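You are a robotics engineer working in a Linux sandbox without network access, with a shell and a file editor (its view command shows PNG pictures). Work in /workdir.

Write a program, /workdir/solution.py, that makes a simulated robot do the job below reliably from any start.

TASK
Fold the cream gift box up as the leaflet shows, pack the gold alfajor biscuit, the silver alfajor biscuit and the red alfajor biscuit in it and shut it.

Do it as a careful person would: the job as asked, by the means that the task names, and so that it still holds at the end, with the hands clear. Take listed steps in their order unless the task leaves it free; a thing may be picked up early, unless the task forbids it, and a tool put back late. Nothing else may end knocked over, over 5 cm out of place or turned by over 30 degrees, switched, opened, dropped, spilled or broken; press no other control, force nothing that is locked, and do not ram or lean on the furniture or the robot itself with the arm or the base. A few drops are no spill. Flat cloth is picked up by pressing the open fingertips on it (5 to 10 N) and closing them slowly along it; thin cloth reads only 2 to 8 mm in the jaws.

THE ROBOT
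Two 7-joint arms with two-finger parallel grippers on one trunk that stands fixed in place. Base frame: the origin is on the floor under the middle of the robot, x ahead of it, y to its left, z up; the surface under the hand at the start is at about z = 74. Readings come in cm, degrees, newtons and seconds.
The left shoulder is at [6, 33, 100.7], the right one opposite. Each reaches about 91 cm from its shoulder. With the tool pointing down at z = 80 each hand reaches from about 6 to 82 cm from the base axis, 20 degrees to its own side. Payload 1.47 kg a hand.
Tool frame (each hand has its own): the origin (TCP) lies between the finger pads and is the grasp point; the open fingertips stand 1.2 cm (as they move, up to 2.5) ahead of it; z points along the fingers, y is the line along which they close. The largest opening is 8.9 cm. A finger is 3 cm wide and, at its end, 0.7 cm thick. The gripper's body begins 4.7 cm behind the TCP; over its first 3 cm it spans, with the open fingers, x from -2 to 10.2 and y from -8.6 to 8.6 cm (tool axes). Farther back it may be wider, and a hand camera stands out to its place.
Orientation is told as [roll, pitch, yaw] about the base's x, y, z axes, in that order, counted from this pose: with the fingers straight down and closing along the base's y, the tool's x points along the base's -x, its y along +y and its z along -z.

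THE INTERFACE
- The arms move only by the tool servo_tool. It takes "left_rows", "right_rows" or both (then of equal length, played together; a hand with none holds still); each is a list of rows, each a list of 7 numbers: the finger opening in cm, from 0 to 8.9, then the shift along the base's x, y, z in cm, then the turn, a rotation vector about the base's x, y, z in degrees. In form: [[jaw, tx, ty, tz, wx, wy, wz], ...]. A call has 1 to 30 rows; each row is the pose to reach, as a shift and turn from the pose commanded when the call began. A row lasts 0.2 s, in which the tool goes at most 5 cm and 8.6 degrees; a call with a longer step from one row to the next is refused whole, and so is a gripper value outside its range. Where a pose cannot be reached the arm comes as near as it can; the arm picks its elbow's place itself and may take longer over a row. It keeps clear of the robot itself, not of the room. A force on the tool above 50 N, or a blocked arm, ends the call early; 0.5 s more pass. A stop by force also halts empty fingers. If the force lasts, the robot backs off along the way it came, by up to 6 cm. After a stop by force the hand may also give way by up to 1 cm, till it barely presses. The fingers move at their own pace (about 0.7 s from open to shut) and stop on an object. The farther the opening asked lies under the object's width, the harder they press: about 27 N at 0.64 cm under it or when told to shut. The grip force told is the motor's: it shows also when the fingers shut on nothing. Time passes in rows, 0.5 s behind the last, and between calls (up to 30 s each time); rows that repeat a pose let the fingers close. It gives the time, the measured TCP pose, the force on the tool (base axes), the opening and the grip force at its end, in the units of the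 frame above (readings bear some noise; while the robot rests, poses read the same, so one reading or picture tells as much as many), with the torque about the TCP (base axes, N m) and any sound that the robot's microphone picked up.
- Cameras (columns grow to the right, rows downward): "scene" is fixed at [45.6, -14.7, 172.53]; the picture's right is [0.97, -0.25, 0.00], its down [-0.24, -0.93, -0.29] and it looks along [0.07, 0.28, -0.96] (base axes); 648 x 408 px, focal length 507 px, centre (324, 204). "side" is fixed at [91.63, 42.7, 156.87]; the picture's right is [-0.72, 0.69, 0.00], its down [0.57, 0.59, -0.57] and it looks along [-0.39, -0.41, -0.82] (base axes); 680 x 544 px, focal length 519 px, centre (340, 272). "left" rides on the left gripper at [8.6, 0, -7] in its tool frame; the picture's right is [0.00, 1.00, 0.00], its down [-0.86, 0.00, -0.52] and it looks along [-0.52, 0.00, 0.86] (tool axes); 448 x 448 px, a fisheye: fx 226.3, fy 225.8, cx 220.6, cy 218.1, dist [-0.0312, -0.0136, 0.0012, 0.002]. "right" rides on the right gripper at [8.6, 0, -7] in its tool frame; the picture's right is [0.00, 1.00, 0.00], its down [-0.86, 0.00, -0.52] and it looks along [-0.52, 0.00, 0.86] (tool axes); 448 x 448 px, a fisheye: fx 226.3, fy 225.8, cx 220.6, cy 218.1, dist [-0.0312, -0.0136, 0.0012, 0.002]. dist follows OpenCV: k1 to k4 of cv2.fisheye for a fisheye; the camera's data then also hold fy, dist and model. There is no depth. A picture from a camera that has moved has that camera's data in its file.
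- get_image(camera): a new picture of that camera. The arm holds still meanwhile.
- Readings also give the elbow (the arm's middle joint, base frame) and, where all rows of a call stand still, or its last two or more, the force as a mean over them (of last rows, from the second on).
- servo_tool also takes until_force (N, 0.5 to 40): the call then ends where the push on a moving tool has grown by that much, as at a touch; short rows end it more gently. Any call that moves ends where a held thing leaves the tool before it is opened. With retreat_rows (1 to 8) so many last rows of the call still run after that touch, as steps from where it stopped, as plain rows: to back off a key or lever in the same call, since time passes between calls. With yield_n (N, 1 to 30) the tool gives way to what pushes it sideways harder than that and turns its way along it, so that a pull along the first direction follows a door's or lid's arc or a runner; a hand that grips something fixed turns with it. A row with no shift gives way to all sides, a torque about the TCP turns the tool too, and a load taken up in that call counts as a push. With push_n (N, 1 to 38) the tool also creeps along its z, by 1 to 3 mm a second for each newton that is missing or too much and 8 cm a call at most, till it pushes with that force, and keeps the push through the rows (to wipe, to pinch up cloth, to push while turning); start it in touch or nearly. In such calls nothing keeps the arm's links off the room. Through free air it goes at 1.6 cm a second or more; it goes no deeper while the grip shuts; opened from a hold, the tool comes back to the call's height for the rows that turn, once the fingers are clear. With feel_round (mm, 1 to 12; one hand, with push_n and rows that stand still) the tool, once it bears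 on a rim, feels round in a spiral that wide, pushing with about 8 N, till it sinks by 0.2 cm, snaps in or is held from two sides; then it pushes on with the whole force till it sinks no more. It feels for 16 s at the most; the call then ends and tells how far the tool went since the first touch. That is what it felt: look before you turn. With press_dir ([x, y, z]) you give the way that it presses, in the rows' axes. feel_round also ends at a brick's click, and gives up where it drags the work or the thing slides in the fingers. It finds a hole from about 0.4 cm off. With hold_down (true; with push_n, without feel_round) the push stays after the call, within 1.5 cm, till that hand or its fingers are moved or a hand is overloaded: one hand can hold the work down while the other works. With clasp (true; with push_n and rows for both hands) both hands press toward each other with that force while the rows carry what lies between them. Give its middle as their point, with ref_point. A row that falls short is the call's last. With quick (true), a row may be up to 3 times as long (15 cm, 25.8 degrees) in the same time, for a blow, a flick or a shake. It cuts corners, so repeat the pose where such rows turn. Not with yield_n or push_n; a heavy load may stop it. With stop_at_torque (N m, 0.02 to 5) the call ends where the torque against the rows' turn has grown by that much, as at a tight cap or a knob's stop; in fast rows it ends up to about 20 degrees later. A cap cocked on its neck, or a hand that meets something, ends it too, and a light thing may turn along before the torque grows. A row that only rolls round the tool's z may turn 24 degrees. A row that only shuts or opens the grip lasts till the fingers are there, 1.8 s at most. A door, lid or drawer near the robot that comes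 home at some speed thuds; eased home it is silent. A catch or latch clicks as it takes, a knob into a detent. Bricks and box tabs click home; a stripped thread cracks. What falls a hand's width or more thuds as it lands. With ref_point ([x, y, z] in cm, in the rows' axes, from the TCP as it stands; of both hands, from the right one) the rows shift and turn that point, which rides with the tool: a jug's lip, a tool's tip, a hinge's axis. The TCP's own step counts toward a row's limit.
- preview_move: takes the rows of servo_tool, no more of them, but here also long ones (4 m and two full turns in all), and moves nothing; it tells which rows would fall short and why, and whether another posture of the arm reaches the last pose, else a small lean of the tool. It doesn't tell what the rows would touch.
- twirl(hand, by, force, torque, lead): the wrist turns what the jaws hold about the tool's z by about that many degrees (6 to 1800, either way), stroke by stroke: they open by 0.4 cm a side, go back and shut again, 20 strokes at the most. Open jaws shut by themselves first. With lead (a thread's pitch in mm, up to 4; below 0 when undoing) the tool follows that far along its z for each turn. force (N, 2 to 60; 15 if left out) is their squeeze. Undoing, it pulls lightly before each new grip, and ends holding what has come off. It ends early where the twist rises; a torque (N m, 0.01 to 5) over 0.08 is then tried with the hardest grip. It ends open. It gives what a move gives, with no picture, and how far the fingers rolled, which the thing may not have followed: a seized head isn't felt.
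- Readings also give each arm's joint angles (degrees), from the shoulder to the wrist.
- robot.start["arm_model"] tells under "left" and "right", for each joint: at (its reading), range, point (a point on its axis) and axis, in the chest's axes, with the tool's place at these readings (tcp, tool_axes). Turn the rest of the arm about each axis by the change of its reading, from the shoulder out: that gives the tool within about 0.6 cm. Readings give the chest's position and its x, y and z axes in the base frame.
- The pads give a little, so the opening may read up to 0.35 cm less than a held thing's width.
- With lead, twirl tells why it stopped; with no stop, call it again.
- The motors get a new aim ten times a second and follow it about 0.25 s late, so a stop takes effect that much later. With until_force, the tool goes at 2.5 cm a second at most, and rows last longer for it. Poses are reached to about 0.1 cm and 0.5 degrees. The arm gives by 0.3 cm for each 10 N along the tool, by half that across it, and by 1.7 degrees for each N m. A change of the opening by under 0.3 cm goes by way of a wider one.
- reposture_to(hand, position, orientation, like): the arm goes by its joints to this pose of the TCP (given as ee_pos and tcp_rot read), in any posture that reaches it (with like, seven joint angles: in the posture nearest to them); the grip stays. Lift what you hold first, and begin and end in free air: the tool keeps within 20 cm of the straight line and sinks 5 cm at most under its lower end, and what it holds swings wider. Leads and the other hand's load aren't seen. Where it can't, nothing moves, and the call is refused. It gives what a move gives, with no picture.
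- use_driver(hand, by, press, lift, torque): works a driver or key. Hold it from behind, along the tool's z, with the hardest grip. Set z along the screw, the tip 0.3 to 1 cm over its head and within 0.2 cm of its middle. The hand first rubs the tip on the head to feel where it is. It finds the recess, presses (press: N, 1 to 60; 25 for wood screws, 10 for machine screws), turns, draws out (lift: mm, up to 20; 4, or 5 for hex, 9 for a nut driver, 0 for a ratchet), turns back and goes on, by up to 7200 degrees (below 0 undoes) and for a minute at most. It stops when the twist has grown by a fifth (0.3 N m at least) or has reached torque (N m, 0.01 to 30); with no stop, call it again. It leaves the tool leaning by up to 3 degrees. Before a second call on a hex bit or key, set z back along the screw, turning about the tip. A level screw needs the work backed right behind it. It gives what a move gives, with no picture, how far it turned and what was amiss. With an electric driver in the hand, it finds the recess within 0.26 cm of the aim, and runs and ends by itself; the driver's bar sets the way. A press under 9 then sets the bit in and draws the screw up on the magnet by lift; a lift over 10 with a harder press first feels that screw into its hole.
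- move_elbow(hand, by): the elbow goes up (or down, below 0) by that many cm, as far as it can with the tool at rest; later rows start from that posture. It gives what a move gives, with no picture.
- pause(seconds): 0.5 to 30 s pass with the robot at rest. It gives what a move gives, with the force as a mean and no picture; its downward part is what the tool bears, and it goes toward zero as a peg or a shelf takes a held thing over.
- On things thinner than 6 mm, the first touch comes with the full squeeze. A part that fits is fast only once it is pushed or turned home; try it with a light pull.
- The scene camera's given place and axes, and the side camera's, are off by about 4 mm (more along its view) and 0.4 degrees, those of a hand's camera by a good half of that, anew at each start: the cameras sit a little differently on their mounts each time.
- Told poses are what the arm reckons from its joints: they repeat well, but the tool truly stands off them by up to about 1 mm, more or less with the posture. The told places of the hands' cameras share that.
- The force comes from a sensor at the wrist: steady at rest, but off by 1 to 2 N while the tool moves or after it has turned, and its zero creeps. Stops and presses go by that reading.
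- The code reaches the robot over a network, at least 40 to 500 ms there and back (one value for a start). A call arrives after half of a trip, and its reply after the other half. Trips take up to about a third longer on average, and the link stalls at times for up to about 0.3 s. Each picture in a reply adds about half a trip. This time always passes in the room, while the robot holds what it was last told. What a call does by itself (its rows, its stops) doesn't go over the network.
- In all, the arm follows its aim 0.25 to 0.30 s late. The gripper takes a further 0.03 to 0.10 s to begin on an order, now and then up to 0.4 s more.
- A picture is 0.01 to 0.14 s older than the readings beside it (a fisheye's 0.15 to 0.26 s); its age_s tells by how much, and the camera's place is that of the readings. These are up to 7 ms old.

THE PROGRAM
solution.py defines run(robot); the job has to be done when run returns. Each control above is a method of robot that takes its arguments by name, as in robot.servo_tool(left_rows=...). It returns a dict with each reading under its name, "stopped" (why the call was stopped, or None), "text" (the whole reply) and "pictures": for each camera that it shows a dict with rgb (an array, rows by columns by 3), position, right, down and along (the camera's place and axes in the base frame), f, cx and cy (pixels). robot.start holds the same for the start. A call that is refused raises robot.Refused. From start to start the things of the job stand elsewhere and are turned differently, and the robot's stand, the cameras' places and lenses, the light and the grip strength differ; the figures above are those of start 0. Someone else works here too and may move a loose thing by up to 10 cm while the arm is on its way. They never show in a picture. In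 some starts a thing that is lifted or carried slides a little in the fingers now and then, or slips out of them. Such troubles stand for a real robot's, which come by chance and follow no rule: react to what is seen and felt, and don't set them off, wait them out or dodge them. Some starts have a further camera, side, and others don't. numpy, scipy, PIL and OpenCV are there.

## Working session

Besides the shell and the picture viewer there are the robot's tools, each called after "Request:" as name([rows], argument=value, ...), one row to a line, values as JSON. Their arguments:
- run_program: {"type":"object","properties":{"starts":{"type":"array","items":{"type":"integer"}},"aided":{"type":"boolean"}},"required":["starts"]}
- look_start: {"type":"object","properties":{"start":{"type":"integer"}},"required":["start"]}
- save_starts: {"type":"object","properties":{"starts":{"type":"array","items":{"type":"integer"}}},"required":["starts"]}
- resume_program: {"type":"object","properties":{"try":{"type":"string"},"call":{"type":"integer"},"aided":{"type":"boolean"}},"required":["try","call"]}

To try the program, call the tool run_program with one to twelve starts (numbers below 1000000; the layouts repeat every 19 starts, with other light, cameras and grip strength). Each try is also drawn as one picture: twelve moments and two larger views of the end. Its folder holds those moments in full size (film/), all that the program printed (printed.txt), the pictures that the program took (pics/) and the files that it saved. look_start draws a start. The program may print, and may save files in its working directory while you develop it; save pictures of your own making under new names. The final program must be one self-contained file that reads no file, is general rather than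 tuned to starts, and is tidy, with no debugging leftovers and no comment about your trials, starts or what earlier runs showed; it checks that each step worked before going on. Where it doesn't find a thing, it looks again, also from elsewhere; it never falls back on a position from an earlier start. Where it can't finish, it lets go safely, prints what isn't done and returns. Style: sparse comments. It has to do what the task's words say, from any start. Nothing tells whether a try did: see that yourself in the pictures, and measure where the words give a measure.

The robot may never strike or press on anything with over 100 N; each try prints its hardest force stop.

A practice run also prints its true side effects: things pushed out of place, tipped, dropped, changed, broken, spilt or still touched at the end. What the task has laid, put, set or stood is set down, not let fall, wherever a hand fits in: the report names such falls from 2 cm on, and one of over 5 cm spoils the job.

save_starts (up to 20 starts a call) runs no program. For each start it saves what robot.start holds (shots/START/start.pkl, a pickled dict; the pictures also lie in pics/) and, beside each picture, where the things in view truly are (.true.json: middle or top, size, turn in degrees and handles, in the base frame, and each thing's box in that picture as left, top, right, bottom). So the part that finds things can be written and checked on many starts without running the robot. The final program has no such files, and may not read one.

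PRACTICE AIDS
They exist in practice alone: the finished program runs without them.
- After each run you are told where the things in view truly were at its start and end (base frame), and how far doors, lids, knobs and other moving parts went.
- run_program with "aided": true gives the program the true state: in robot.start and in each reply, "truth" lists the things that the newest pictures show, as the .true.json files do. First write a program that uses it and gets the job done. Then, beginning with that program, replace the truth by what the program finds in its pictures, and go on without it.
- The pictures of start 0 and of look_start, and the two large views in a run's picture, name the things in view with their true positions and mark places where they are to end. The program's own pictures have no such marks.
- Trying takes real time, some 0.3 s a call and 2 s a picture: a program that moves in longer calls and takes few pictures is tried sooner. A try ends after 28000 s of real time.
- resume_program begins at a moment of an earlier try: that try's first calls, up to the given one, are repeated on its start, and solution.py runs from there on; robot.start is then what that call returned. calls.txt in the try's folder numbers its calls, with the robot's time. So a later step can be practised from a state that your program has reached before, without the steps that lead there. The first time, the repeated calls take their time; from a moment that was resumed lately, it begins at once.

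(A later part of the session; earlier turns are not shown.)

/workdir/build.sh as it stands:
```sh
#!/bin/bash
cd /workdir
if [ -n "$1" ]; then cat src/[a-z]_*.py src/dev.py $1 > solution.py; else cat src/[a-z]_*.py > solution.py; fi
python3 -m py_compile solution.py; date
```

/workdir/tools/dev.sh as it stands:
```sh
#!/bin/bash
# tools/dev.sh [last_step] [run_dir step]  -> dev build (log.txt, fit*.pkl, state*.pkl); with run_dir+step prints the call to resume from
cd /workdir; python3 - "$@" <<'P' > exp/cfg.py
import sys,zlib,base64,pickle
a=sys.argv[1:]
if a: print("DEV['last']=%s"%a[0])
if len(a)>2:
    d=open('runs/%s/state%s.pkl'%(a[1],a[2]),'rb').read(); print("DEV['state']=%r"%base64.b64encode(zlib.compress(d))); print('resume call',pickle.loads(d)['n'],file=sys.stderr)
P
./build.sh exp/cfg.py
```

```bash
cd /workdir && cp -r src exp/src_047 && tools/dev.sh
```

```text
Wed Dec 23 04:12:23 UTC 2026
```

Request:
run_program(starts=[0,19,23,30,36,28,33,27,32,34,20,29], aided=true)

```text
start 0: the program ran to its end; ended at 1200 s after 558 calls; force stops 0; side effects: none; picture: runs/047_start0/film.png
truly, at the start (base frame, cm): cream gift box middle [57.4, 5.3, 74.1], turned -94.0 degrees; alfajor biscuit middle [76.2, 24.5, 74.9], turned 19.0 degrees; cream gift box inside top [57.5, 5.3, 74.3], turned -94.0 degrees; alfajor biscuit middle [53.8, -16.1, 74.9], turned -102.0 degrees; alfajor biscuit middle [45.9, 28.4, 74.9], turned 66.0 degrees; cream gift box right front ear middle [48.4, -6.3, 74.1], turned to -0.0 degrees (shut 90.0, open 0.0); cream gift box left front ear middle [50.3, 18.2, 74.1], turned to -0.0 degrees (shut 90.0, open 0.0); cream gift box right side middle [56.4, -7.0, 74.1], turned to 0.0 degrees (shut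 90.0, open 0.0); cream gift box left side middle [58.3, 17.6, 74.1], turned to 0.0 degrees (shut 90.0, open 0.0); cream gift box wall top middle [47.1, 6.1, 74.1], turned to -0.0 degrees (shut 90.0, open 0.0); cream gift box inner wall middle [44.7, 6.3, 74.1], turned to -0.0 degrees (shut 90.0, open 0.0); cream gift box front wall middle [49.6, 5.9, 74.1], turned to -0.0 degrees (shut 90.0, open 0.0); cream gift box right back ear middle [64.1, -7.5, 74.1], turned to 0.0 degrees (shut 90.0, open 0.0); cream gift box left back ear middle [66.1, 17.0, 74.1], turned to 0.0 degrees (shut 90.0, open 0.0); cream gift box back wall middle [65.2, 4.7, 74.1], turned to -0.0 degrees (shut 90.0, open 0.0); cream gift box right lid wing middle [71.8, -7.1, 74.1], turned to 0.0 degrees (shut 90.0, open 0.0)
truly, at the end (base frame, cm): cream gift box middle [54.1, 1.1, 74.1], turned 0.0 degrees; alfajor biscuit middle [54.1, 1.8, 75.2], turned 109.0 degrees; cream gift box inside top [54.1, 1.3, 74.3], turned 0.0 degrees; alfajor biscuit middle [59.7, 1.0, 75.2], turned -14.0 degrees; alfajor biscuit middle [48.2, 1.5, 75.2], turned 156.0 degrees; cream gift box left back ear middle [46.4, 6.5, 76.3], turned to 89.3 degrees (shut 90.0, open 0.0); cream gift box back wall middle [54.1, 6.9, 76.3], turned to 87.0 degrees (shut 90.0, open 0.0); cream gift box wall top middle [54.1, -4.2, 78.5], turned to 86.7 degrees (shut 90.0, open 0.0); cream gift box left front ear middle [46.7, -4.2, 76.3], turned to 89.5 degrees (shut 90.0, open 0.0); cream gift box front wall middle [54.1, -4.5, 76.3], turned to 89.3 degrees (shut 90.0, open 0.0); cream gift box inner wall middle [54.1, -3.8, 76.4], turned to 92.3 degrees (shut 90.0, open 0.0); cream gift box lid middle [54.1, 1.9, 78.5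], turned to 92.5 degrees (shut 90.0, open 0.0); cream gift box lid flap middle [54.1, -3.4, 76.8], turned to 86.8 degrees (shut 90.0, open 0.0); cream gift box right back ear middle [61.9, 6.5, 76.3], turned to 89.3 degrees (shut 90.0, open 0.0); cream gift box left lid wing middle [44.5, 1.6, 76.9], turned to 93.7 degrees (shut 90.0, open 0.0); cream gift box left side middle [43.9, 1.1, 76.3], turned to 89.6 degrees (shut 90.0, open 0.0)
truly, parts that move: cream gift box right front ear turns from 90 (shut) to 0 (open) degrees: -0 at the start, -9 to 148.8 on the way, 89.5 at the end; cream gift box left front ear turns from 90 (shut) to 0 (open) degrees: -0 at the start, -10.5 to 146.4 on the way, 89.5 at the end; cream gift box right side turns from 90 (shut) to 0 (open) degrees: 0 at the start, -0.1 to 138.7 on the way, 88.9 at the end; cream gift box left side turns from 90 (shut) to 0 (open) degrees: 0 at the start, 0 to 139.4 on the way, 89.6 at the end; cream gift box wall top turns from 90 (shut) to 0 (open) degrees: -0 at the start, -0.7 to 98.2 on the way, 86.7 at the end; cream gift box inner wall turns from 90 (shut) to 0 (open) degrees: -0 at the start, -1.7 to 109 on the way, 92.3 at the end; cream gift box front wall turns from 90 (shut) to 0 (open) degrees: -0 at the start, -0 to 91.1 on the way, 89.3 at the end; cream gift box right back ear turns from 90 (shut) to 0 (open) degrees: 0 at the start, -9 to 145.4 on the way, 89.3 at the end
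The box is folded, packed and shut.

start 19: the program ran to its end; ended at 952 s after 591 calls; force stops 0; side effects: none; picture: runs/047_start19/film.png
truly, at the start (base frame, cm): cream gift box middle [57.4, 5.3, 74.1], turned -94.0 degrees; alfajor biscuit middle [76.2, 24.5, 74.9], turned 19.0 degrees; cream gift box inside top [57.5, 5.3, 74.3], turned -94.0 degrees; alfajor biscuit middle [53.8, -16.1, 74.9], turned -102.0 degrees; alfajor biscuit middle [45.9, 28.4, 74.9], turned 66.0 degrees; cream gift box right front ear middle [48.4, -6.3, 74.1], turned to -0.0 degrees (shut 90.0, open 0.0); cream gift box right side middle [56.4, -7.0, 74.1], turned to 0.0 degrees (shut 90.0, open 0.0); cream gift box wall top middle [47.1, 6.1, 74.1], turned to -0.0 degrees (shut 90.0, open 0.0); cream gift box inner wall middle [44.7, 6.3, 74.1], turned to -0.0 degrees (shut 90.0, open 0.0); cream gift box front wall middle [49.6, 5.9, 74.1], turned to -0.0 degrees (shut 90.0, open 0.0); cream gift box right back ear middle [64.1, -7.5, 74.1], turned to 0.0 degrees (shut 90.0, open 0.0); cream gift box left front ear middle [50.3, 18.2, 74.1], turned to -0.0 degrees (shut 90.0, open 0.0); cream gift box left side middle [58.3, 17.6, 74.1], turned to 0.0 degrees (shut 90.0, open 0.0); cream gift box back wall middle [65.2, 4.7, 74.1], turned to -0.0 degrees (shut 90.0, open 0.0); cream gift box right lid wing middle [71.8, -7.1, 74.1], turned to 0.0 degrees (shut 90.0, open 0.0); cream gift box left back ear middle [66.1, 17.0, 74.1], turned to 0.0 degrees (shut 90.0, open 0.0)
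truly, at the end (base frame, cm): cream gift box middle [54.1, 1.0, 74.1], turned 0.0 degrees; alfajor biscuit middle [54.1, 1.7, 75.2], turned 109.0 degrees; cream gift box inside top [54.1, 1.2, 74.3], turned 0.0 degrees; alfajor biscuit middle [59.8, 0.9, 75.2], turned -15.0 degrees; alfajor biscuit middle [48.1, 1.4, 75.2], turned 155.0 degrees; cream gift box left back ear middle [46.4, 6.4, 76.3], turned to 89.3 degrees (shut 90.0, open 0.0); cream gift box back wall middle [54.1, 6.8, 76.3], turned to 87.0 degrees (shut 90.0, open 0.0); cream gift box wall top middle [54.1, -4.3, 78.5], turned to 88.4 degrees (shut 90.0, open 0.0); cream gift box left front ear middle [46.6, -4.3, 76.3], turned to 89.5 degrees (shut 90.0, open 0.0); cream gift box front wall middle [54.1, -4.7, 76.3], turned to 89.3 degrees (shut 90.0, open 0.0); cream gift box inner wall middle [54.1, -4.0, 76.4], turned to 90.6 degrees (shut 90.0, open 0.0); cream gift box lid flap middle [54.1, -3.5, 76.8], turned to 86.6 degrees (shut 90.0, open 0.0); cream gift box lid middle [54.1, 1.7, 78.5], turned to 92.8 degrees (shut 90.0, open 0.0); cream gift box right back ear middle [61.9, 6.3, 76.3], turned to 89.3 degrees (shut 90.0, open 0.0); cream gift box left lid wing middle [44.5, 1.5, 76.9], turned to 92.9 degrees (shut 90.0, open 0.0); cream gift box left side middle [43.9, 1.0, 76.3], turned to 89.5 degrees (shut 90.0, open 0.0)
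truly, parts that move: cream gift box right front ear turns from 90 (shut) to 0 (open) degrees: -0 at the start, -9.5 to 146.2 on the way, 89.5 at the end; cream gift box right side turns from 90 (shut) to 0 (open) degrees: 0 at the start, -0.1 to 138.9 on the way, 89 at the end; cream gift box wall top turns from 90 (shut) to 0 (open) degrees: -0 at the start, -0.5 to 98.6 on the way, 88.4 at the end; cream gift box inner wall turns from 90 (shut) to 0 (open) degrees: -0 at the start, -1.4 to 110.1 on the way, 90.6 at the end; cream gift box front wall turns from 90 (shut) to 0 (open) degrees: -0 at the start, -0 to 91.2 on the way, 89.3 at the end; cream gift box right back ear turns from 90 (shut) to 0 (open) degrees: 0 at the start, -9.5 to 146.4 on the way, 89.3 at the end; cream gift box left front ear turns from 90 (shut) to 0 (open) degrees: -0 at the start, -8.6 to 148.3 on the way, 89.5 at the end; cream gift box left side turns from 90 (shut) to 0 (open) degrees: 0 at the start, 0 to 138.5 on the way, 89.5 at the end
The box is folded, packed and shut.

start 23: the program ran to its end; ended at 1098 s after 582 calls; force stops 0; side effects: none; picture: runs/047_start23/film.png
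truly, at the start (base frame, cm): cream gift box middle [61.2, -2.4, 74.1], turned -96.0 degrees; alfajor biscuit middle [59.9, 29.3, 74.9], turned -15.0 degrees; cream gift box inside top [61.3, -2.5, 74.3], turned -96.0 degrees; alfajor biscuit middle [86.7, -22.9, 74.9], turned 103.0 degrees; alfajor biscuit middle [69.3, 19.3, 74.9], turned 0.0 degrees; cream gift box right side middle [59.8, -14.7, 74.1], turned to 0.0 degrees (shut 90.0, open 0.0); cream gift box right front ear middle [51.8, -13.8, 74.1], turned to -0.0 degrees (shut 90.0, open 0.0); cream gift box right back ear middle [67.5, -15.5, 74.1], turned to 0.0 degrees (shut 90.0, open 0.0); cream gift box right lid wing middle [75.2, -15.3, 74.1], turned to 0.0 degrees (shut 90.0, open 0.0); cream gift box front wall middle [53.4, -1.6, 74.1], turned to -0.0 degrees (shut 90.0, open 0.0); cream gift box left front ear middle [54.6, 10.7, 74.1], turned to -0.0 degrees (shut 90.0, open 0.0); cream gift box wall top middle [50.9, -1.3, 74.1], turned to -0.0 degrees (shut 90.0, open 0.0); cream gift box back wall middle [69.0, -3.3, 74.1], turned to -0.0 degrees (shut 90.0, open 0.0); cream gift box inner wall middle [48.5, -1.0, 74.1], turned to -0.0 degrees (shut 90.0, open 0.0); cream gift box left side middle [62.6, 9.8, 74.1], turned to 0.0 degrees (shut 90.0, open 0.0); cream gift box lid middle [76.2, -4.1, 74.1], turned to -0.0 degrees (shut 90.0, open 0.0)
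truly, at the end (base frame, cm): cream gift box middle [60.1, 1.3, 74.1], turned 0.0 degrees; alfajor biscuit middle [60.1, 2.0, 75.2], turned 74.0 degrees; cream gift box inside top [60.1, 1.5, 74.3], turned 0.0 degrees; alfajor biscuit middle [65.8, 1.3, 75.2], turned -169.0 degrees; alfajor biscuit middle [54.0, 1.8, 75.2], turned 90.0 degrees; cream gift box left back ear middle [52.3, 6.7, 76.3], turned to 89.3 degrees (shut 90.0, open 0.0); cream gift box back wall middle [60.1, 7.1, 76.3], turned to 87.0 degrees (shut 90.0, open 0.0); cream gift box left front ear middle [52.6, -4.0, 76.3], turned to 89.5 degrees (shut 90.0, open 0.0); cream gift box wall top middle [60.1, -4.0, 78.5], turned to 87.9 degrees (shut 90.0, open 0.0); cream gift box left lid wing middle [50.5, 1.8, 76.9], turned to 93.4 degrees (shut 90.0, open 0.0); cream gift box left side middle [49.9, 1.3, 76.3], turned to 89.6 degrees (shut 90.0, open 0.0); cream gift box front wall middle [60.1, -4.4, 76.3], turned to 89.3 degrees (shut 90.0, open 0.0); cream gift box lid middle [60.1, 2.0, 78.5], turned to 92.6 degrees (shut 90.0, open 0.0); cream gift box inner wall middle [60.1, -3.7, 76.4], turned to 91.1 degrees (shut 90.0, open 0.0); cream gift box lid flap middle [60.1, -3.2, 76.8], turned to 86.7 degrees (shut 90.0, open 0.0); cream gift box right back ear middle [67.8, 6.7, 76.3], turned to 89.3 degrees (shut 90.0, open 0.0)
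truly, parts that move: cream gift box right side turns from 90 (shut) to 0 (open) degrees: 0 at the start, 0 to 138.2 on the way, 89 at the end; cream gift box right front ear turns from 90 (shut) to 0 (open) degrees: -0 at the start, -8 to 148 on the way, 89.5 at the end; cream gift box right back ear turns from 90 (shut) to 0 (open) degrees: 0 at the start, -8 to 145.3 on the way, 89.3 at the end; cream gift box right lid wing turns from 90 (shut) to 0 (open) degrees: 0 at the start, 0 to 156.8 on the way, 92.2 at the end; cream gift box front wall turns from 90 (shut) to 0 (open) degrees: -0 at the start, -0 to 91.5 on the way, 89.3 at the end; cream gift box left front ear turns from 90 (shut) to 0 (open) degrees: -0 at the start, -7.8 to 146.7 on the way, 89.5 at the end; cream gift box wall top turns from 90 (shut) to 0 (open) degrees: -0 at the start, -0.6 to 98.1 on the way, 87.9 at the end; cream gift box back wall turns from 90 (shut) to 0 (open) degrees: -0 at the start, -0.3 to 90.6 on the way, 87 at the end
The box is folded, packed and shut.

start 30: the program ran to its end; ended at 1149 s after 576 calls; force stops 0; side effects: none; picture: runs/047_start30/film.png
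truly, at the start (base frame, cm): cream gift box middle [56.0, -0.4, 74.1], turned -118.0 degrees; alfajor biscuit middle [57.6, 29.9, 74.9], turned -52.0 degrees; cream gift box inside top [56.2, -0.5, 74.3], turned -118.0 degrees; alfajor biscuit middle [78.6, -24.9, 74.9], turned -7.0 degrees; alfajor biscuit middle [70.8, 16.8, 74.9], turned 9.0 degrees; cream gift box right side middle [50.2, -11.2, 74.1], turned to 0.0 degrees (shut 90.0, open 0.0); cream gift box right front ear middle [43.1, -7.4, 74.1], turned to -0.0 degrees (shut 90.0, open 0.0); cream gift box right back ear middle [57.0, -14.9, 74.1], turned to 0.0 degrees (shut 90.0, open 0.0); cream gift box left front ear middle [54.8, 14.3, 74.1], turned to -0.0 degrees (shut 90.0, open 0.0); cream gift box inner wall middle [44.8, 5.7, 74.1], turned to -0.0 degrees (shut 90.0, open 0.0); cream gift box wall top middle [46.9, 4.5, 74.1], turned to -0.0 degrees (shut 90.0, open 0.0); cream gift box front wall middle [49.1, 3.3, 74.1], turned to -0.0 degrees (shut 90.0, open 0.0); cream gift box right lid wing middle [64.2, -17.6, 74.1], turned to 0.0 degrees (shut 90.0, open 0.0); cream gift box back wall middle [62.9, -4.1, 74.1], turned to -0.0 degrees (shut 90.0, open 0.0); cream gift box left side middle [61.8, 10.5, 74.1], turned to 0.0 degrees (shut 90.0, open 0.0); cream gift box lid middle [69.3, -7.5, 74.1], turned to -0.0 degrees (shut 90.0, open 0.0)
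truly, at the end (base frame, cm): cream gift box middle [55.0, 1.1, 74.1], turned 0.0 degrees; alfajor biscuit middle [55.0, 1.8, 75.2], turned 38.0 degrees; cream gift box inside top [55.0, 1.3, 74.3], turned 0.0 degrees; alfajor biscuit middle [60.6, 1.0, 75.2], turned 81.0 degrees; alfajor biscuit middle [49.0, 1.6, 75.2], turned 99.0 degrees; cream gift box left back ear middle [47.3, 6.5, 76.3], turned to 89.3 degrees (shut 90.0, open 0.0); cream gift box back wall middle [55.0, 6.9, 76.3], turned to 87.0 degrees (shut 90.0, open 0.0); cream gift box wall top middle [55.0, -4.2, 78.5], turned to 88.5 degrees (shut 90.0, open 0.0); cream gift box left front ear middle [47.5, -4.2, 76.3], turned to 89.5 degrees (shut 90.0, open 0.0); cream gift box front wall middle [55.0, -4.5, 76.3], turned to 89.3 degrees (shut 90.0, open 0.0); cream gift box inner wall middle [55.0, -3.8, 76.4], turned to 90.6 degrees (shut 90.0, open 0.0); cream gift box lid flap middle [55.0, -3.4, 76.7], turned to 86.3 degrees (shut 90.0, open 0.0); cream gift box lid middle [55.0, 1.9, 78.4], turned to 93.1 degrees (shut 90.0, open 0.0); cream gift box left lid wing middle [45.4, 1.7, 76.9], turned to 93.5 degrees (shut 90.0, open 0.0); cream gift box right back ear middle [62.8, 6.5, 76.3], turned to 89.3 degrees (shut 90.0, open 0.0); cream gift box left side middle [44.8, 1.2, 76.3], turned to 89.6 degrees (shut 90.0, open 0.0)
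truly, parts that move: cream gift box right side turns from 90 (shut) to 0 (open) degrees: 0 at the start, 0 to 138.7 on the way, 89 at the end; cream gift box right front ear turns from 90 (shut) to 0 (open) degrees: -0 at the start, -9 to 148.7 on the way, 89.5 at the end; cream gift box right back ear turns from 90 (shut) to 0 (open) degrees: 0 at the start, -9 to 146 on the way, 89.3 at the end; cream gift box left front ear turns from 90 (shut) to 0 (open) degrees: -0 at the start, -9.5 to 147.6 on the way, 89.5 at the end; cream gift box inner wall turns from 90 (shut) to 0 (open) degrees: -0 at the start, -1.7 to 108.5 on the way, 90.6 at the end; cream gift box wall top turns from 90 (shut) to 0 (open) degrees: -0 at the start, -0.7 to 98.1 on the way, 88.5 at the end; cream gift box front wall turns from 90 (shut) to 0 (open) degrees: -0 at the start, -0 to 90.9 on the way, 89.3 at the end; cream gift box right lid wing turns from 90 (shut) to 0 (open) degrees: 0 at the start, 0 to 157.9 on the way, 92.8 at the end
The box is folded, packed and shut.

start 36: the program ran to its end; ended at 1014 s after 534 calls; force stops 0; side effects: none; picture: runs/047_start36/film.png
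truly, at the start (base frame, cm): cream gift box middle [63.3, -3.3, 74.1], turned 117.0 degrees; alfajor biscuit middle [54.1, 19.4, 74.9], turned -62.0 degrees; cream gift box inside top [63.2, -3.4, 74.3], turned 117.0 degrees; alfajor biscuit middle [77.5, -24.6, 74.9], turned 77.0 degrees; alfajor biscuit middle [71.7, 21.0, 74.9], turned 85.0 degrees; cream gift box right front ear middle [64.8, 11.3, 74.1], turned to -0.0 degrees (shut 90.0, open 0.0); cream gift box right side middle [57.7, 7.6, 74.1], turned to 0.0 degrees (shut 90.0, open 0.0); cream gift box right back ear middle [50.8, 4.0, 74.1], turned to 0.0 degrees (shut 90.0, open 0.0); cream gift box lid flap middle [43.8, -13.4, 74.1], turned to 0.0 degrees (shut 90.0, open 0.0); cream gift box right lid wing middle [44.5, -0.4, 74.1], turned to 0.0 degrees (shut 90.0, open 0.0); cream gift box front wall middle [70.3, 0.3, 74.1], turned to -0.0 degrees (shut 90.0, open 0.0); cream gift box wall top middle [72.5, 1.4, 74.1], turned to -0.0 degrees (shut 90.0, open 0.0); cream gift box inner wall middle [74.7, 2.5, 74.1], turned to -0.0 degrees (shut 90.0, open 0.0); cream gift box lid middle [49.9, -10.3, 74.1], turned to -0.0 degrees (shut 90.0, open 0.0); cream gift box back wall middle [56.4, -6.9, 74.1], turned to -0.0 degrees (shut 90.0, open 0.0); cream gift box left lid wing middle [54.8, -20.4, 74.1], turned to 0.0 degrees (shut 90.0, open 0.0)
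truly, at the end (base frame, cm): cream gift box middle [55.2, -1.8, 74.1], turned 0.0 degrees; alfajor biscuit middle [52.2, 32.0, 74.9], turned -62.0 degrees; cream gift box inside top [55.2, -1.6, 74.3], turned 0.0 degrees; alfajor biscuit middle [77.5, -24.6, 74.9], turned 77.0 degrees; alfajor biscuit middle [68.2, 32.5, 74.9], turned 59.0 degrees; cream gift box lid flap middle [55.3, 20.2, 74.2], turned to 0.2 degrees (shut 90.0, open 0.0); cream gift box left lid wing middle [44.0, 13.6, 74.2], turned to 0.3 degrees (shut 90.0, open 0.0); cream gift box lid middle [55.3, 13.4, 74.2], turned to -0.2 degrees (shut 90.0, open 0.0); cream gift box wall top middle [55.2, -7.1, 78.6], turned to 70.6 degrees (shut 90.0, open 0.0); cream gift box left front ear middle [47.7, -7.1, 76.4], turned to 89.5 degrees (shut 90.0, open 0.0); cream gift box front wall middle [55.2, -7.5, 76.3], turned to 89.4 degrees (shut 90.0, open 0.0); cream gift box inner wall middle [55.2, -6.6, 76.6], turned to 104.8 degrees (shut 90.0, open 0.0); cream gift box left back ear middle [47.4, 3.9, 76.4], turned to 82.8 degrees (shut 90.0, open 0.0); cream gift box back wall middle [55.2, 6.1, 74.2], turned to 0.1 degrees (shut 90.0, open 0.0); cream gift box right lid wing middle [66.5, 13.6, 74.2], turned to 0.1 degrees (shut 90.0, open 0.0); cream gift box right front ear middle [62.7, -7.1, 76.4], turned to 89.5 degrees (shut 90.0, open 0.0)
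truly, parts that move: cream gift box right front ear turns from 90 (shut) to 0 (open) degrees: -0 at the start, -9.8 to 150.7 on the way, 89.5 at the end; cream gift box right side turns from 90 (shut) to 0 (open) degrees: 0 at the start, -0.1 to 139.1 on the way, 88.1 at the end; cream gift box right back ear turns from 90 (shut) to 0 (open) degrees: 0 at the start, -9.8 to 146.2 on the way, 82.6 at the end; cream gift box lid flap turns from 90 (shut) to 0 (open) degrees: 0 at the start, 0 to 0.4 on the way, 0.2 at the end; cream gift box right lid wing turns from 90 (shut) to 0 (open) degrees: 0 at the start, -0.1 to 0.2 on the way, 0.1 at the end; cream gift box front wall turns from 90 (shut) to 0 (open) degrees: -0 at the start, -0.1 to 91.3 on the way, 89.4 at the end; cream gift box wall top turns from 90 (shut) to 0 (open) degrees: -0 at the start, -0.7 to 98.1 on the way, 70.6 at the end; cream gift box inner wall turns from 90 (shut) to 0 (open) degrees: -0 at the start, -1.3 to 109 on the way, 104.8 at the end
Stopped while folding and locking the front wall: the edge kept slipping off the finger. Not done: folding and locking the front wall, folding the back wall, folding the lid's flap and wings, packing the biscuits, shutting the lid.

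start 28: the program ran to its end; ended at 1107 s after 613 calls; force stops 0; side effects: none; picture: runs/047_start28/film.png
truly, at the start (base frame, cm): cream gift box middle [61.4, 5.6, 74.1], turned 134.0 degrees; alfajor biscuit middle [51.4, 25.7, 74.9], turned -92.0 degrees; cream gift box inside top [61.3, 5.4, 74.3], turned 134.0 degrees; alfajor biscuit middle [61.9, -27.5, 74.9], turned 13.0 degrees; alfajor biscuit middle [74.3, 32.3, 74.9], turned -107.0 degrees; cream gift box lid flap middle [45.5, -9.6, 74.1], turned to 0.0 degrees (shut 90.0, open 0.0); cream gift box lid middle [50.5, -4.9, 74.1], turned to -0.0 degrees (shut 90.0, open 0.0); cream gift box right back ear middle [47.3, 9.1, 74.1], turned to 0.0 degrees (shut 90.0, open 0.0); cream gift box right side middle [52.9, 14.5, 74.1], turned to 0.0 degrees (shut 90.0, open 0.0); cream gift box left lid wing middle [58.0, -13.2, 74.1], turned to 0.0 degrees (shut 90.0, open 0.0); cream gift box right lid wing middle [42.5, 3.1, 74.1], turned to 0.0 degrees (shut 90.0, open 0.0); cream gift box back wall middle [55.8, 0.2, 74.1], turned to -0.0 degrees (shut 90.0, open 0.0); cream gift box right front ear middle [58.8, 20.0, 74.1], turned to -0.0 degrees (shut 90.0, open 0.0); cream gift box left back ear middle [64.3, -8.7, 74.1], turned to 0.0 degrees (shut 90.0, open 0.0); cream gift box left side middle [69.9, -3.4, 74.1], turned to 0.0 degrees (shut 90.0, open 0.0); cream gift box front wall middle [67.1, 11.0, 74.1], turned to -0.0 degrees (shut 90.0, open 0.0)
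truly, at the end (base frame, cm): cream gift box middle [55.1, 0.7, 74.1], turned -1.0 degrees; alfajor biscuit middle [55.3, 1.5, 75.2], turned -3.0 degrees; cream gift box inside top [55.1, 0.9, 74.3], turned -1.0 degrees; alfajor biscuit middle [60.9, 0.7, 75.2], turned 102.0 degrees; alfajor biscuit middle [49.0, 1.3, 75.2], turned -18.0 degrees; cream gift box left back ear middle [47.4, 6.2, 76.3], turned to 89.3 degrees (shut 90.0, open 0.0); cream gift box wall top middle [55.0, -4.6, 78.5], turned to 88.0 degrees (shut 90.0, open 0.0); cream gift box back wall middle [55.2, 6.5, 76.3], turned to 87.1 degrees (shut 90.0, open 0.0); cream gift box left front ear middle [47.6, -4.5, 76.3], turned to 89.5 degrees (shut 90.0, open 0.0); cream gift box front wall middle [55.0, -5.0, 76.3], turned to 89.3 degrees (shut 90.0, open 0.0); cream gift box inner wall middle [55.0, -4.2, 76.4], turned to 91.1 degrees (shut 90.0, open 0.0); cream gift box lid flap middle [55.0, -3.8, 76.7], turned to 86.5 degrees (shut 90.0, open 0.0); cream gift box lid middle [55.1, 1.4, 78.4], turned to 92.9 degrees (shut 90.0, open 0.0); cream gift box left lid wing middle [45.5, 1.3, 76.9], turned to 93.6 degrees (shut 90.0, open 0.0); cream gift box right back ear middle [62.9, 6.0, 76.3], turned to 89.3 degrees (shut 90.0, open 0.0); cream gift box left side middle [44.9, 0.9, 76.3], turned to 89.5 degrees (shut 90.0, open 0.0)
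truly, parts that move: cream gift box lid flap turns from 90 (shut) to 0 (open) degrees: 0 at the start, 0 to 105.2 on the way, 86.5 at the end; cream gift box lid turns from 90 (shut) to 0 (open) degrees: -0 at the start, -0.1 to 92.9 on the way, 92.9 at the end; cream gift box right back ear turns from 90 (shut) to 0 (open) degrees: 0 at the start, -9.2 to 147.3 on the way, 89.3 at the end; cream gift box right side turns from 90 (shut) to 0 (open) degrees: 0 at the start, 0 to 138.8 on the way, 89 at the end; cream gift box left lid wing turns from 90 (shut) to 0 (open) degrees: 0 at the start, 0 to 159.5 on the way, 93.6 at the end; cream gift box right lid wing turns from 90 (shut) to 0 (open) degrees: 0 at the start, 0 to 157.7 on the way, 93.8 at the end; cream gift box back wall turns from 90 (shut) to 0 (open) degrees: -0 at the start, -0.1 to 90.6 on the way, 87.1 at the end; cream gift box right front ear turns from 90 (shut) to 0 (open) degrees: -0 at the start, -9.3 to 148.3 on the way, 89.5 at the end
The box is folded, packed and shut.

start 33: the program ran to its end; ended at 1184 s after 559 calls; force stops 0; side effects: none; picture: runs/047_start33/film.png
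truly, at the start (base frame, cm): cream gift box middle [58.9, -1.4, 74.1], turned -28.0 degrees; alfajor biscuit middle [51.1, 29.9, 74.9], turned -167.0 degrees; cream gift box inside top [59.0, -1.2, 74.3], turned -28.0 degrees; alfajor biscuit middle [70.9, -22.5, 74.9], turned 142.0 degrees; alfajor biscuit middle [75.2, 28.6, 74.9], turned 118.0 degrees; cream gift box inner wall middle [52.9, -12.6, 74.1], turned to -0.0 degrees (shut 90.0, open 0.0); cream gift box left front ear middle [44.3, -2.6, 74.1], turned to -0.0 degrees (shut 90.0, open 0.0); cream gift box wall top middle [54.0, -10.5, 74.1], turned to -0.0 degrees (shut 90.0, open 0.0); cream gift box front wall middle [55.2, -8.3, 74.1], turned to -0.0 degrees (shut 90.0, open 0.0); cream gift box left lid wing middle [56.3, 17.5, 74.1], turned to 0.0 degrees (shut 90.0, open 0.0); cream gift box left side middle [48.1, 4.5, 74.1], turned to 0.0 degrees (shut 90.0, open 0.0); cream gift box lid flap middle [69.4, 18.0, 74.1], turned to 0.0 degrees (shut 90.0, open 0.0); cream gift box right front ear middle [65.9, -14.3, 74.1], turned to -0.0 degrees (shut 90.0, open 0.0); cream gift box left back ear middle [51.8, 11.3, 74.1], turned to 0.0 degrees (shut 90.0, open 0.0); cream gift box lid middle [66.1, 11.9, 74.1], turned to -0.0 degrees (shut 90.0, open 0.0); cream gift box back wall middle [62.6, 5.5, 74.1], turned to -0.0 degrees (shut 90.0, open 0.0)
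truly, at the end (base frame, cm): cream gift box middle [55.1, 1.2, 74.1], turned -1.0 degrees; alfajor biscuit middle [55.2, 1.8, 75.2], turned -78.0 degrees; cream gift box inside top [55.1, 1.3, 74.3], turned -1.0 degrees; alfajor biscuit middle [60.7, 1.1, 75.2], turned -127.0 degrees; alfajor biscuit middle [49.3, 1.7, 75.2], turned -153.0 degrees; cream gift box left back ear middle [47.5, 6.6, 76.3], turned to 89.3 degrees (shut 90.0, open 0.0); cream gift box back wall middle [55.2, 6.9, 76.3], turned to 87.0 degrees (shut 90.0, open 0.0); cream gift box wall top middle [55.1, -4.2, 78.5], turned to 87.6 degrees (shut 90.0, open 0.0); cream gift box left front ear middle [47.6, -4.1, 76.3], turned to 89.5 degrees (shut 90.0, open 0.0); cream gift box front wall middle [55.1, -4.5, 76.3], turned to 89.3 degrees (shut 90.0, open 0.0); cream gift box inner wall middle [55.1, -3.8, 76.4], turned to 91.5 degrees (shut 90.0, open 0.0); cream gift box lid flap middle [55.1, -3.4, 76.8], turned to 86.6 degrees (shut 90.0, open 0.0); cream gift box lid middle [55.1, 1.9, 78.5], turned to 92.8 degrees (shut 90.0, open 0.0); cream gift box left lid wing middle [45.5, 1.8, 76.9], turned to 93.8 degrees (shut 90.0, open 0.0); cream gift box right back ear middle [63.0, 6.4, 76.3], turned to 89.3 degrees (shut 90.0, open 0.0); cream gift box left side middle [45.0, 1.3, 76.3], turned to 89.6 degrees (shut 90.0, open 0.0)
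truly, parts that move: cream gift box inner wall turns from 90 (shut) to 0 (open) degrees: -0 at the start, -1.5 to 108.8 on the way, 91.5 at the end; cream gift box left front ear turns from 90 (shut) to 0 (open) degrees: -0 at the start, -9 to 145.9 on the way, 89.5 at the end; cream gift box wall top turns from 90 (shut) to 0 (open) degrees: -0 at the start, -0.6 to 98.1 on the way, 87.6 at the end; cream gift box front wall turns from 90 (shut) to 0 (open) degrees: -0 at the start, -0 to 90.8 on the way, 89.3 at the end; cream gift box left lid wing turns from 90 (shut) to 0 (open) degrees: 0 at the start, -0.1 to 160.3 on the way, 93.8 at the end; cream gift box left side turns from 90 (shut) to 0 (open) degrees: 0 at the start, 0 to 138.7 on the way, 89.6 at the end; cream gift box lid flap turns from 90 (shut) to 0 (open) degrees: 0 at the start, 0 to 102.4 on the way, 86.6 at the end; cream gift box right front ear turns from 90 (shut) to 0 (open) degrees: -0 at the start, -6.8 to 149 on the way, 89.5 at the end
The box is folded, packed and shut.

start 27: the program ran to its end; ended at 1145 s after 660 calls; force stops 0; side effects: none; picture: runs/047_start27/film.png
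truly, at the start (base frame, cm): cream gift box middle [61.7, -1.0, 74.1], turned 122.0 degrees; alfajor biscuit middle [40.0, 17.4, 74.9], turned 163.0 degrees; cream gift box inside top [61.6, -1.1, 74.3], turned 122.0 degrees; alfajor biscuit middle [56.7, -37.1, 74.9], turned 101.0 degrees; alfajor biscuit middle [59.2, 20.4, 74.9], turned 54.0 degrees; cream gift box left lid wing middle [54.7, -18.8, 74.1], turned to 0.0 degrees (shut 90.0, open 0.0); cream gift box lid middle [48.9, -9.1, 74.1], turned to -0.0 degrees (shut 90.0, open 0.0); cream gift box lid flap middle [43.1, -12.8, 74.1], turned to 0.0 degrees (shut 90.0, open 0.0); cream gift box left back ear middle [61.7, -15.6, 74.1], turned to 0.0 degrees (shut 90.0, open 0.0); cream gift box back wall middle [55.1, -5.2, 74.1], turned to -0.0 degrees (shut 90.0, open 0.0); cream gift box left side middle [68.3, -11.4, 74.1], turned to 0.0 degrees (shut 90.0, open 0.0); cream gift box right lid wing middle [42.7, 0.2, 74.1], turned to 0.0 degrees (shut 90.0, open 0.0); cream gift box right back ear middle [48.6, 5.2, 74.1], turned to 0.0 degrees (shut 90.0, open 0.0); cream gift box left front ear middle [75.1, -7.1, 74.1], turned to -0.0 degrees (shut 90.0, open 0.0); cream gift box front wall middle [68.3, 3.2, 74.1], turned to -0.0 degrees (shut 90.0, open 0.0); cream gift box right side middle [55.1, 9.4, 74.1], turned to 0.0 degrees (shut 90.0, open 0.0)
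truly, at the end (base frame, cm): cream gift box middle [54.1, 1.3, 74.1], turned 0.0 degrees; alfajor biscuit middle [54.1, 1.9, 75.2], turned -106.0 degrees; cream gift box inside top [54.1, 1.5, 74.3], turned 0.0 degrees; alfajor biscuit middle [59.8, 1.1, 75.2], turned -171.0 degrees; alfajor biscuit middle [48.0, 1.6, 75.2], turned 143.0 degrees; cream gift box left back ear middle [46.4, 6.7, 76.3], turned to 89.3 degrees (shut 90.0, open 0.0); cream gift box back wall middle [54.1, 7.1, 76.3], turned to 87.0 degrees (shut 90.0, open 0.0); cream gift box wall top middle [54.0, -4.0, 78.5], turned to 81.6 degrees (shut 90.0, open 0.0); cream gift box left front ear middle [46.6, -4.0, 76.3], turned to 89.5 degrees (shut 90.0, open 0.0); cream gift box front wall middle [54.0, -4.4, 76.3], turned to 89.4 degrees (shut 90.0, open 0.0); cream gift box inner wall middle [54.1, -3.7, 76.4], turned to 97.4 degrees (shut 90.0, open 0.0); cream gift box lid middle [54.1, 2.0, 78.4], turned to 93.0 degrees (shut 90.0, open 0.0); cream gift box lid flap middle [54.1, -3.2, 76.7], turned to 86.4 degrees (shut 90.0, open 0.0); cream gift box left lid wing middle [44.4, 1.8, 76.9], turned to 92.6 degrees (shut 90.0, open 0.0); cream gift box right back ear middle [61.8, 6.6, 76.3], turned to 89.4 degrees (shut 90.0, open 0.0); cream gift box left side middle [43.9, 1.4, 76.3], turned to 89.5 degrees (shut 90.0, open 0.0)
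truly, parts that move: cream gift box left lid wing turns from 90 (shut) to 0 (open) degrees: 0 at the start, 0 to 157.7 on the way, 92.6 at the end; cream gift box lid turns from 90 (shut) to 0 (open) degrees: -0 at the start, -0.3 to 93 on the way, 93 at the end; cream gift box lid flap turns from 90 (shut) to 0 (open) degrees: 0 at the start, 0 to 103.7 on the way, 86.4 at the end; cream gift box left back ear turns from 90 (shut) to 0 (open) degrees: 0 at the start, -8.8 to 147.2 on the way, 89.3 at the end; cream gift box back wall turns from 90 (shut) to 0 (open) degrees: -0 at the start, -0.2 to 90.6 on the way, 87 at the end; cream gift box left side turns from 90 (shut) to 0 (open) degrees: 0 at the start, 0 to 138.6 on the way, 89.5 at the end; cream gift box right lid wing turns from 90 (shut) to 0 (open) degrees: 0 at the start, -0.1 to 158.5 on the way, 94.2 at the end; cream gift box right back ear turns from 90 (shut) to 0 (open) degrees: 0 at the start, -8.5 to 147.3 on the way, 89.4 at the end
The box is folded, packed and shut.

start 32: the program ran to its end; ended at 1043 s after 668 calls; force stops 0; side effects: none; picture: runs/047_start32/film.png
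truly, at the start (base frame, cm): cream gift box middle [65.9, 16.9, 74.1], turned 169.0 degrees; alfajor biscuit middle [52.2, 34.5, 74.9], turned 176.0 degrees; cream gift box inside top [65.8, 16.8, 74.3], turned 169.0 degrees; alfajor biscuit middle [48.6, -7.7, 74.9], turned -1.0 degrees; alfajor biscuit middle [46.0, 18.4, 74.9], turned 132.0 degrees; cream gift box right lid wing middle [51.8, 4.1, 74.1], turned to 0.0 degrees (shut 90.0, open 0.0); cream gift box lid flap middle [61.5, -4.6, 74.1], turned to 0.0 degrees (shut 90.0, open 0.0); cream gift box right back ear middle [52.3, 11.8, 74.1], turned to 0.0 degrees (shut 90.0, open 0.0); cream gift box lid middle [62.9, 2.1, 74.1], turned to -0.0 degrees (shut 90.0, open 0.0); cream gift box back wall middle [64.3, 9.3, 74.1], turned to -0.0 degrees (shut 90.0, open 0.0); cream gift box right side middle [53.8, 19.4, 74.1], turned to 0.0 degrees (shut 90.0, open 0.0); cream gift box right front ear middle [55.4, 27.3, 74.1], turned to -0.0 degrees (shut 90.0, open 0.0); cream gift box left lid wing middle [73.8, -0.3, 74.1], turned to 0.0 degrees (shut 90.0, open 0.0); cream gift box left back ear middle [76.4, 6.9, 74.1], turned to 0.0 degrees (shut 90.0, open 0.0); cream gift box front wall middle [67.4, 24.6, 74.1], turned to -0.0 degrees (shut 90.0, open 0.0); cream gift box wall top middle [67.9, 27.1, 74.1], turned to -0.0 degrees (shut 90.0, open 0.0)
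truly, at the end (base frame, cm): cream gift box middle [54.0, 1.0, 74.1], turned 0.0 degrees; alfajor biscuit middle [54.0, 1.7, 75.2], turned -95.0 degrees; cream gift box inside top [54.0, 1.1, 74.3], turned 0.0 degrees; alfajor biscuit middle [59.7, 0.9, 75.2], turned 88.0 degrees; alfajor biscuit middle [48.1, 1.4, 75.2], turned -138.0 degrees; cream gift box left back ear middle [46.3, 6.3, 76.3], turned to 89.3 degrees (shut 90.0, open 0.0); cream gift box back wall middle [54.0, 6.7, 76.3], turned to 87.0 degrees (shut 90.0, open 0.0); cream gift box wall top middle [54.0, -4.4, 78.5], turned to 87.1 degrees (shut 90.0, open 0.0); cream gift box left front ear middle [46.5, -4.3, 76.3], turned to 89.5 degrees (shut 90.0, open 0.0); cream gift box front wall middle [54.0, -4.7, 76.3], turned to 89.3 degrees (shut 90.0, open 0.0); cream gift box inner wall middle [54.0, -4.0, 76.4], turned to 91.9 degrees (shut 90.0, open 0.0); cream gift box lid flap middle [54.0, -3.6, 76.7], turned to 86.5 degrees (shut 90.0, open 0.0); cream gift box lid middle [54.0, 1.7, 78.5], turned to 92.9 degrees (shut 90.0, open 0.0); cream gift box right back ear middle [61.8, 6.3, 76.3], turned to 89.3 degrees (shut 90.0, open 0.0); cream gift box left lid wing middle [44.4, 1.5, 76.9], turned to 94.0 degrees (shut 90.0, open 0.0); cream gift box left side middle [43.8, 1.0, 76.3], turned to 89.6 degrees (shut 90.0, open 0.0)
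truly, parts that move: cream gift box right lid wing turns from 90 (shut) to 0 (open) degrees: 0 at the start, -0.1 to 159.3 on the way, 93.6 at the end; cream gift box lid flap turns from 90 (shut) to 0 (open) degrees: 0 at the start, -0.1 to 106.1 on the way, 86.5 at the end; cream gift box right back ear turns from 90 (shut) to 0 (open) degrees: 0 at the start, -9.7 to 144.8 on the way, 89.3 at the end; cream gift box lid turns from 90 (shut) to 0 (open) degrees: -0 at the start, -0.1 to 92.9 on the way, 92.9 at the end; cream gift box back wall turns from 90 (shut) to 0 (open) degrees: -0 at the start, -0.2 to 90.6 on the way, 87 at the end; cream gift box right side turns from 90 (shut) to 0 (open) degrees: 0 at the start, 0 to 139 on the way, 88.9 at the end; cream gift box right front ear turns from 90 (shut) to 0 (open) degrees: -0 at the start, -9.7 to 147.6 on the way, 89.5 at the end; cream gift box left lid wing turns from 90 (shut) to 0 (open) degrees: 0 at the start, 0 to 159.6 on the way, 94 at the end
The box is folded, packed and shut.

start 34: the program ran to its end; ended at 49 s after 25 calls; force stops 0; side effects: none; picture: runs/047_start34/film.png
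truly, at the start (base frame, cm): cream gift box middle [59.9, -5.7, 74.1], turned -158.0 degrees; alfajor biscuit middle [39.6, 27.3, 74.9], turned 72.0 degrees; cream gift box inside top [60.0, -5.9, 74.3], turned -158.0 degrees; alfajor biscuit middle [44.1, -34.8, 74.9], turned -163.0 degrees; alfajor biscuit middle [50.5, 25.3, 74.9], turned 74.0 degrees; cream gift box right side middle [48.5, -10.4, 74.1], turned to 0.0 degrees (shut 90.0, open 0.0); cream gift box right back ear middle [51.4, -17.6, 74.1], turned to 0.0 degrees (shut 90.0, open 0.0); cream gift box right front ear middle [45.5, -3.0, 74.1], turned to -0.0 degrees (shut 90.0, open 0.0); cream gift box right lid wing middle [55.3, -24.2, 74.1], turned to 0.0 degrees (shut 90.0, open 0.0); cream gift box inner wall middle [55.1, 6.1, 74.1], turned to -0.0 degrees (shut 90.0, open 0.0); cream gift box back wall middle [62.8, -13.0, 74.1], turned to -0.0 degrees (shut 90.0, open 0.0); cream gift box wall top middle [56.0, 3.8, 74.1], turned to -0.0 degrees (shut 90.0, open 0.0); cream gift box lid middle [65.6, -19.8, 74.1], turned to -0.0 degrees (shut 90.0, open 0.0); cream gift box front wall middle [56.9, 1.5, 74.1], turned to -0.0 degrees (shut 90.0, open 0.0); cream gift box lid flap middle [68.2, -26.1, 74.1], turned to 0.0 degrees (shut 90.0, open 0.0); cream gift box left front ear middle [68.3, 6.3, 74.1], turned to -0.0 degrees (shut 90.0, open 0.0)
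truly, at the end (base frame, cm): cream gift box middle [59.9, -5.7, 74.1], turned -158.0 degrees; alfajor biscuit middle [39.6, 27.3, 74.9], turned 72.0 degrees; cream gift box inside top [60.0, -5.9, 74.3], turned -158.0 degrees; alfajor biscuit middle [44.1, -34.8, 74.9], turned -163.0 degrees; alfajor biscuit middle [50.5, 25.3, 74.9], turned 74.0 degrees; cream gift box right lid wing middle [55.3, -24.2, 74.1], turned to 0.0 degrees (shut 90.0, open 0.0); cream gift box right back ear middle [51.4, -17.6, 74.1], turned to 0.0 degrees (shut 90.0, open 0.0); cream gift box right side middle [48.5, -10.4, 74.1], turned to 0.0 degrees (shut 90.0, open 0.0); cream gift box lid middle [65.6, -19.8, 74.1], turned to -0.0 degrees (shut 90.0, open 0.0); cream gift box lid flap middle [68.2, -26.1, 74.1], turned to 0.0 degrees (shut 90.0, open 0.0); cream gift box back wall middle [62.8, -13.0, 74.1], turned to -0.0 degrees (shut 90.0, open 0.0); cream gift box right front ear middle [45.5, -3.0, 74.1], turned to -0.0 degrees (shut 90.0, open 0.0); cream gift box inner wall middle [55.1, 6.1, 74.1], turned to -0.0 degrees (shut 90.0, open 0.0); cream gift box wall top middle [56.0, 3.8, 74.1], turned to -0.0 degrees (shut 90.0, open 0.0); cream gift box left lid wing middle [76.1, -15.7, 74.1], turned to 0.0 degrees (shut 90.0, open 0.0); cream gift box front wall middle [56.9, 1.5, 74.1], turned to -0.0 degrees (shut 90.0, open 0.0)
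truly, parts that move: cream gift box right side turns from 90 (shut) to 0 (open) degrees: 0 at the start, 0 to 0 on the way, 0 at the end; cream gift box right back ear turns from 90 (shut) to 0 (open) degrees: 0 at the start, 0 to 0 on the way, 0 at the end; cream gift box right front ear turns from 90 (shut) to 0 (open) degrees: -0 at the start, -0 to -0 on the way, -0 at the end; cream gift box right lid wing turns from 90 (shut) to 0 (open) degrees: 0 at the start, 0 to 0 on the way, 0 at the end; cream gift box inner wall turns from 90 (shut) to 0 (open) degrees: -0 at the start, -0 to -0 on the way, -0 at the end; cream gift box back wall turns from 90 (shut) to 0 (open) degrees: -0 at the start, -0 to -0 on the way, -0 at the end; cream gift box wall top turns from 90 (shut) to 0 (open) degrees: -0 at the start, -0 to -0 on the way, -0 at the end; cream gift box lid turns from 90 (shut) to 0 (open) degrees: -0 at the start, -0 to -0 on the way, -0 at the end
Stopped while finding the things: a move ended early (out of reach). Not done: finding the things, laying the blank square, folding the sides up, turning the ears in, folding and locking the front wall, folding the back wall, folding the lid's flap and wings, packing the biscuits, shutting the lid.

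start 20: the program ran to its end; ended at 1082 s after 584 calls; force stops 0; side effects: none; picture: runs/047_start20/film.png
truly, at the start (base frame, cm): cream gift box middle [54.9, 6.3, 74.1], turned -85.0 degrees; alfajor biscuit middle [46.9, 32.6, 74.9], turned 12.0 degrees; cream gift box inside top [55.1, 6.3, 74.3], turned -85.0 degrees; alfajor biscuit middle [65.0, -20.3, 74.9], turned 164.0 degrees; alfajor biscuit middle [77.6, 38.7, 74.9], turned -9.0 degrees; cream gift box right front ear middle [48.0, -6.6, 74.1], turned to -0.0 degrees (shut 90.0, open 0.0); cream gift box left front ear middle [45.9, 17.9, 74.1], turned to -0.0 degrees (shut 90.0, open 0.0); cream gift box left side middle [53.9, 18.6, 74.1], turned to 0.0 degrees (shut 90.0, open 0.0); cream gift box right side middle [56.0, -6.0, 74.1], turned to 0.0 degrees (shut 90.0, open 0.0); cream gift box inner wall middle [42.2, 5.2, 74.1], turned to -0.0 degrees (shut 90.0, open 0.0); cream gift box wall top middle [44.7, 5.4, 74.1], turned to -0.0 degrees (shut 90.0, open 0.0); cream gift box front wall middle [47.1, 5.6, 74.1], turned to -0.0 degrees (shut 90.0, open 0.0); cream gift box left back ear middle [61.6, 19.2, 74.1], turned to 0.0 degrees (shut 90.0, open 0.0); cream gift box right back ear middle [63.7, -5.3, 74.1], turned to 0.0 degrees (shut 90.0, open 0.0); cream gift box back wall middle [62.7, 7.0, 74.1], turned to -0.0 degrees (shut 90.0, open 0.0); cream gift box left lid wing middle [69.3, 18.8, 74.1], turned to 0.0 degrees (shut 90.0, open 0.0)
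truly, at the end (base frame, cm): cream gift box middle [54.2, 1.1, 74.1], turned 0.0 degrees; alfajor biscuit middle [54.1, 1.7, 75.2], turned 101.0 degrees; cream gift box inside top [54.2, 1.3, 74.3], turned 0.0 degrees; alfajor biscuit middle [59.8, 0.9, 75.2], turned -108.0 degrees; alfajor biscuit middle [48.1, 1.4, 75.2], turned 81.0 degrees; cream gift box left back ear middle [46.5, 6.5, 76.3], turned to 89.3 degrees (shut 90.0, open 0.0); cream gift box back wall middle [54.2, 6.9, 76.3], turned to 87.1 degrees (shut 90.0, open 0.0); cream gift box wall top middle [54.1, -4.3, 78.5], turned to 88.0 degrees (shut 90.0, open 0.0); cream gift box left front ear middle [46.7, -4.2, 76.3], turned to 89.5 degrees (shut 90.0, open 0.0); cream gift box front wall middle [54.1, -4.6, 76.3], turned to 89.3 degrees (shut 90.0, open 0.0); cream gift box inner wall middle [54.1, -3.9, 76.4], turned to 91.0 degrees (shut 90.0, open 0.0); cream gift box lid flap middle [54.1, -3.4, 76.6], turned to 86.1 degrees (shut 90.0, open 0.0); cream gift box lid middle [54.2, 1.8, 78.4], turned to 93.4 degrees (shut 90.0, open 0.0); cream gift box left lid wing middle [44.5, 1.6, 76.9], turned to 92.9 degrees (shut 90.0, open 0.0); cream gift box right back ear middle [61.9, 6.4, 76.3], turned to 89.3 degrees (shut 90.0, open 0.0); cream gift box left side middle [44.0, 1.1, 76.3], turned to 89.6 degrees (shut 90.0, open 0.0)
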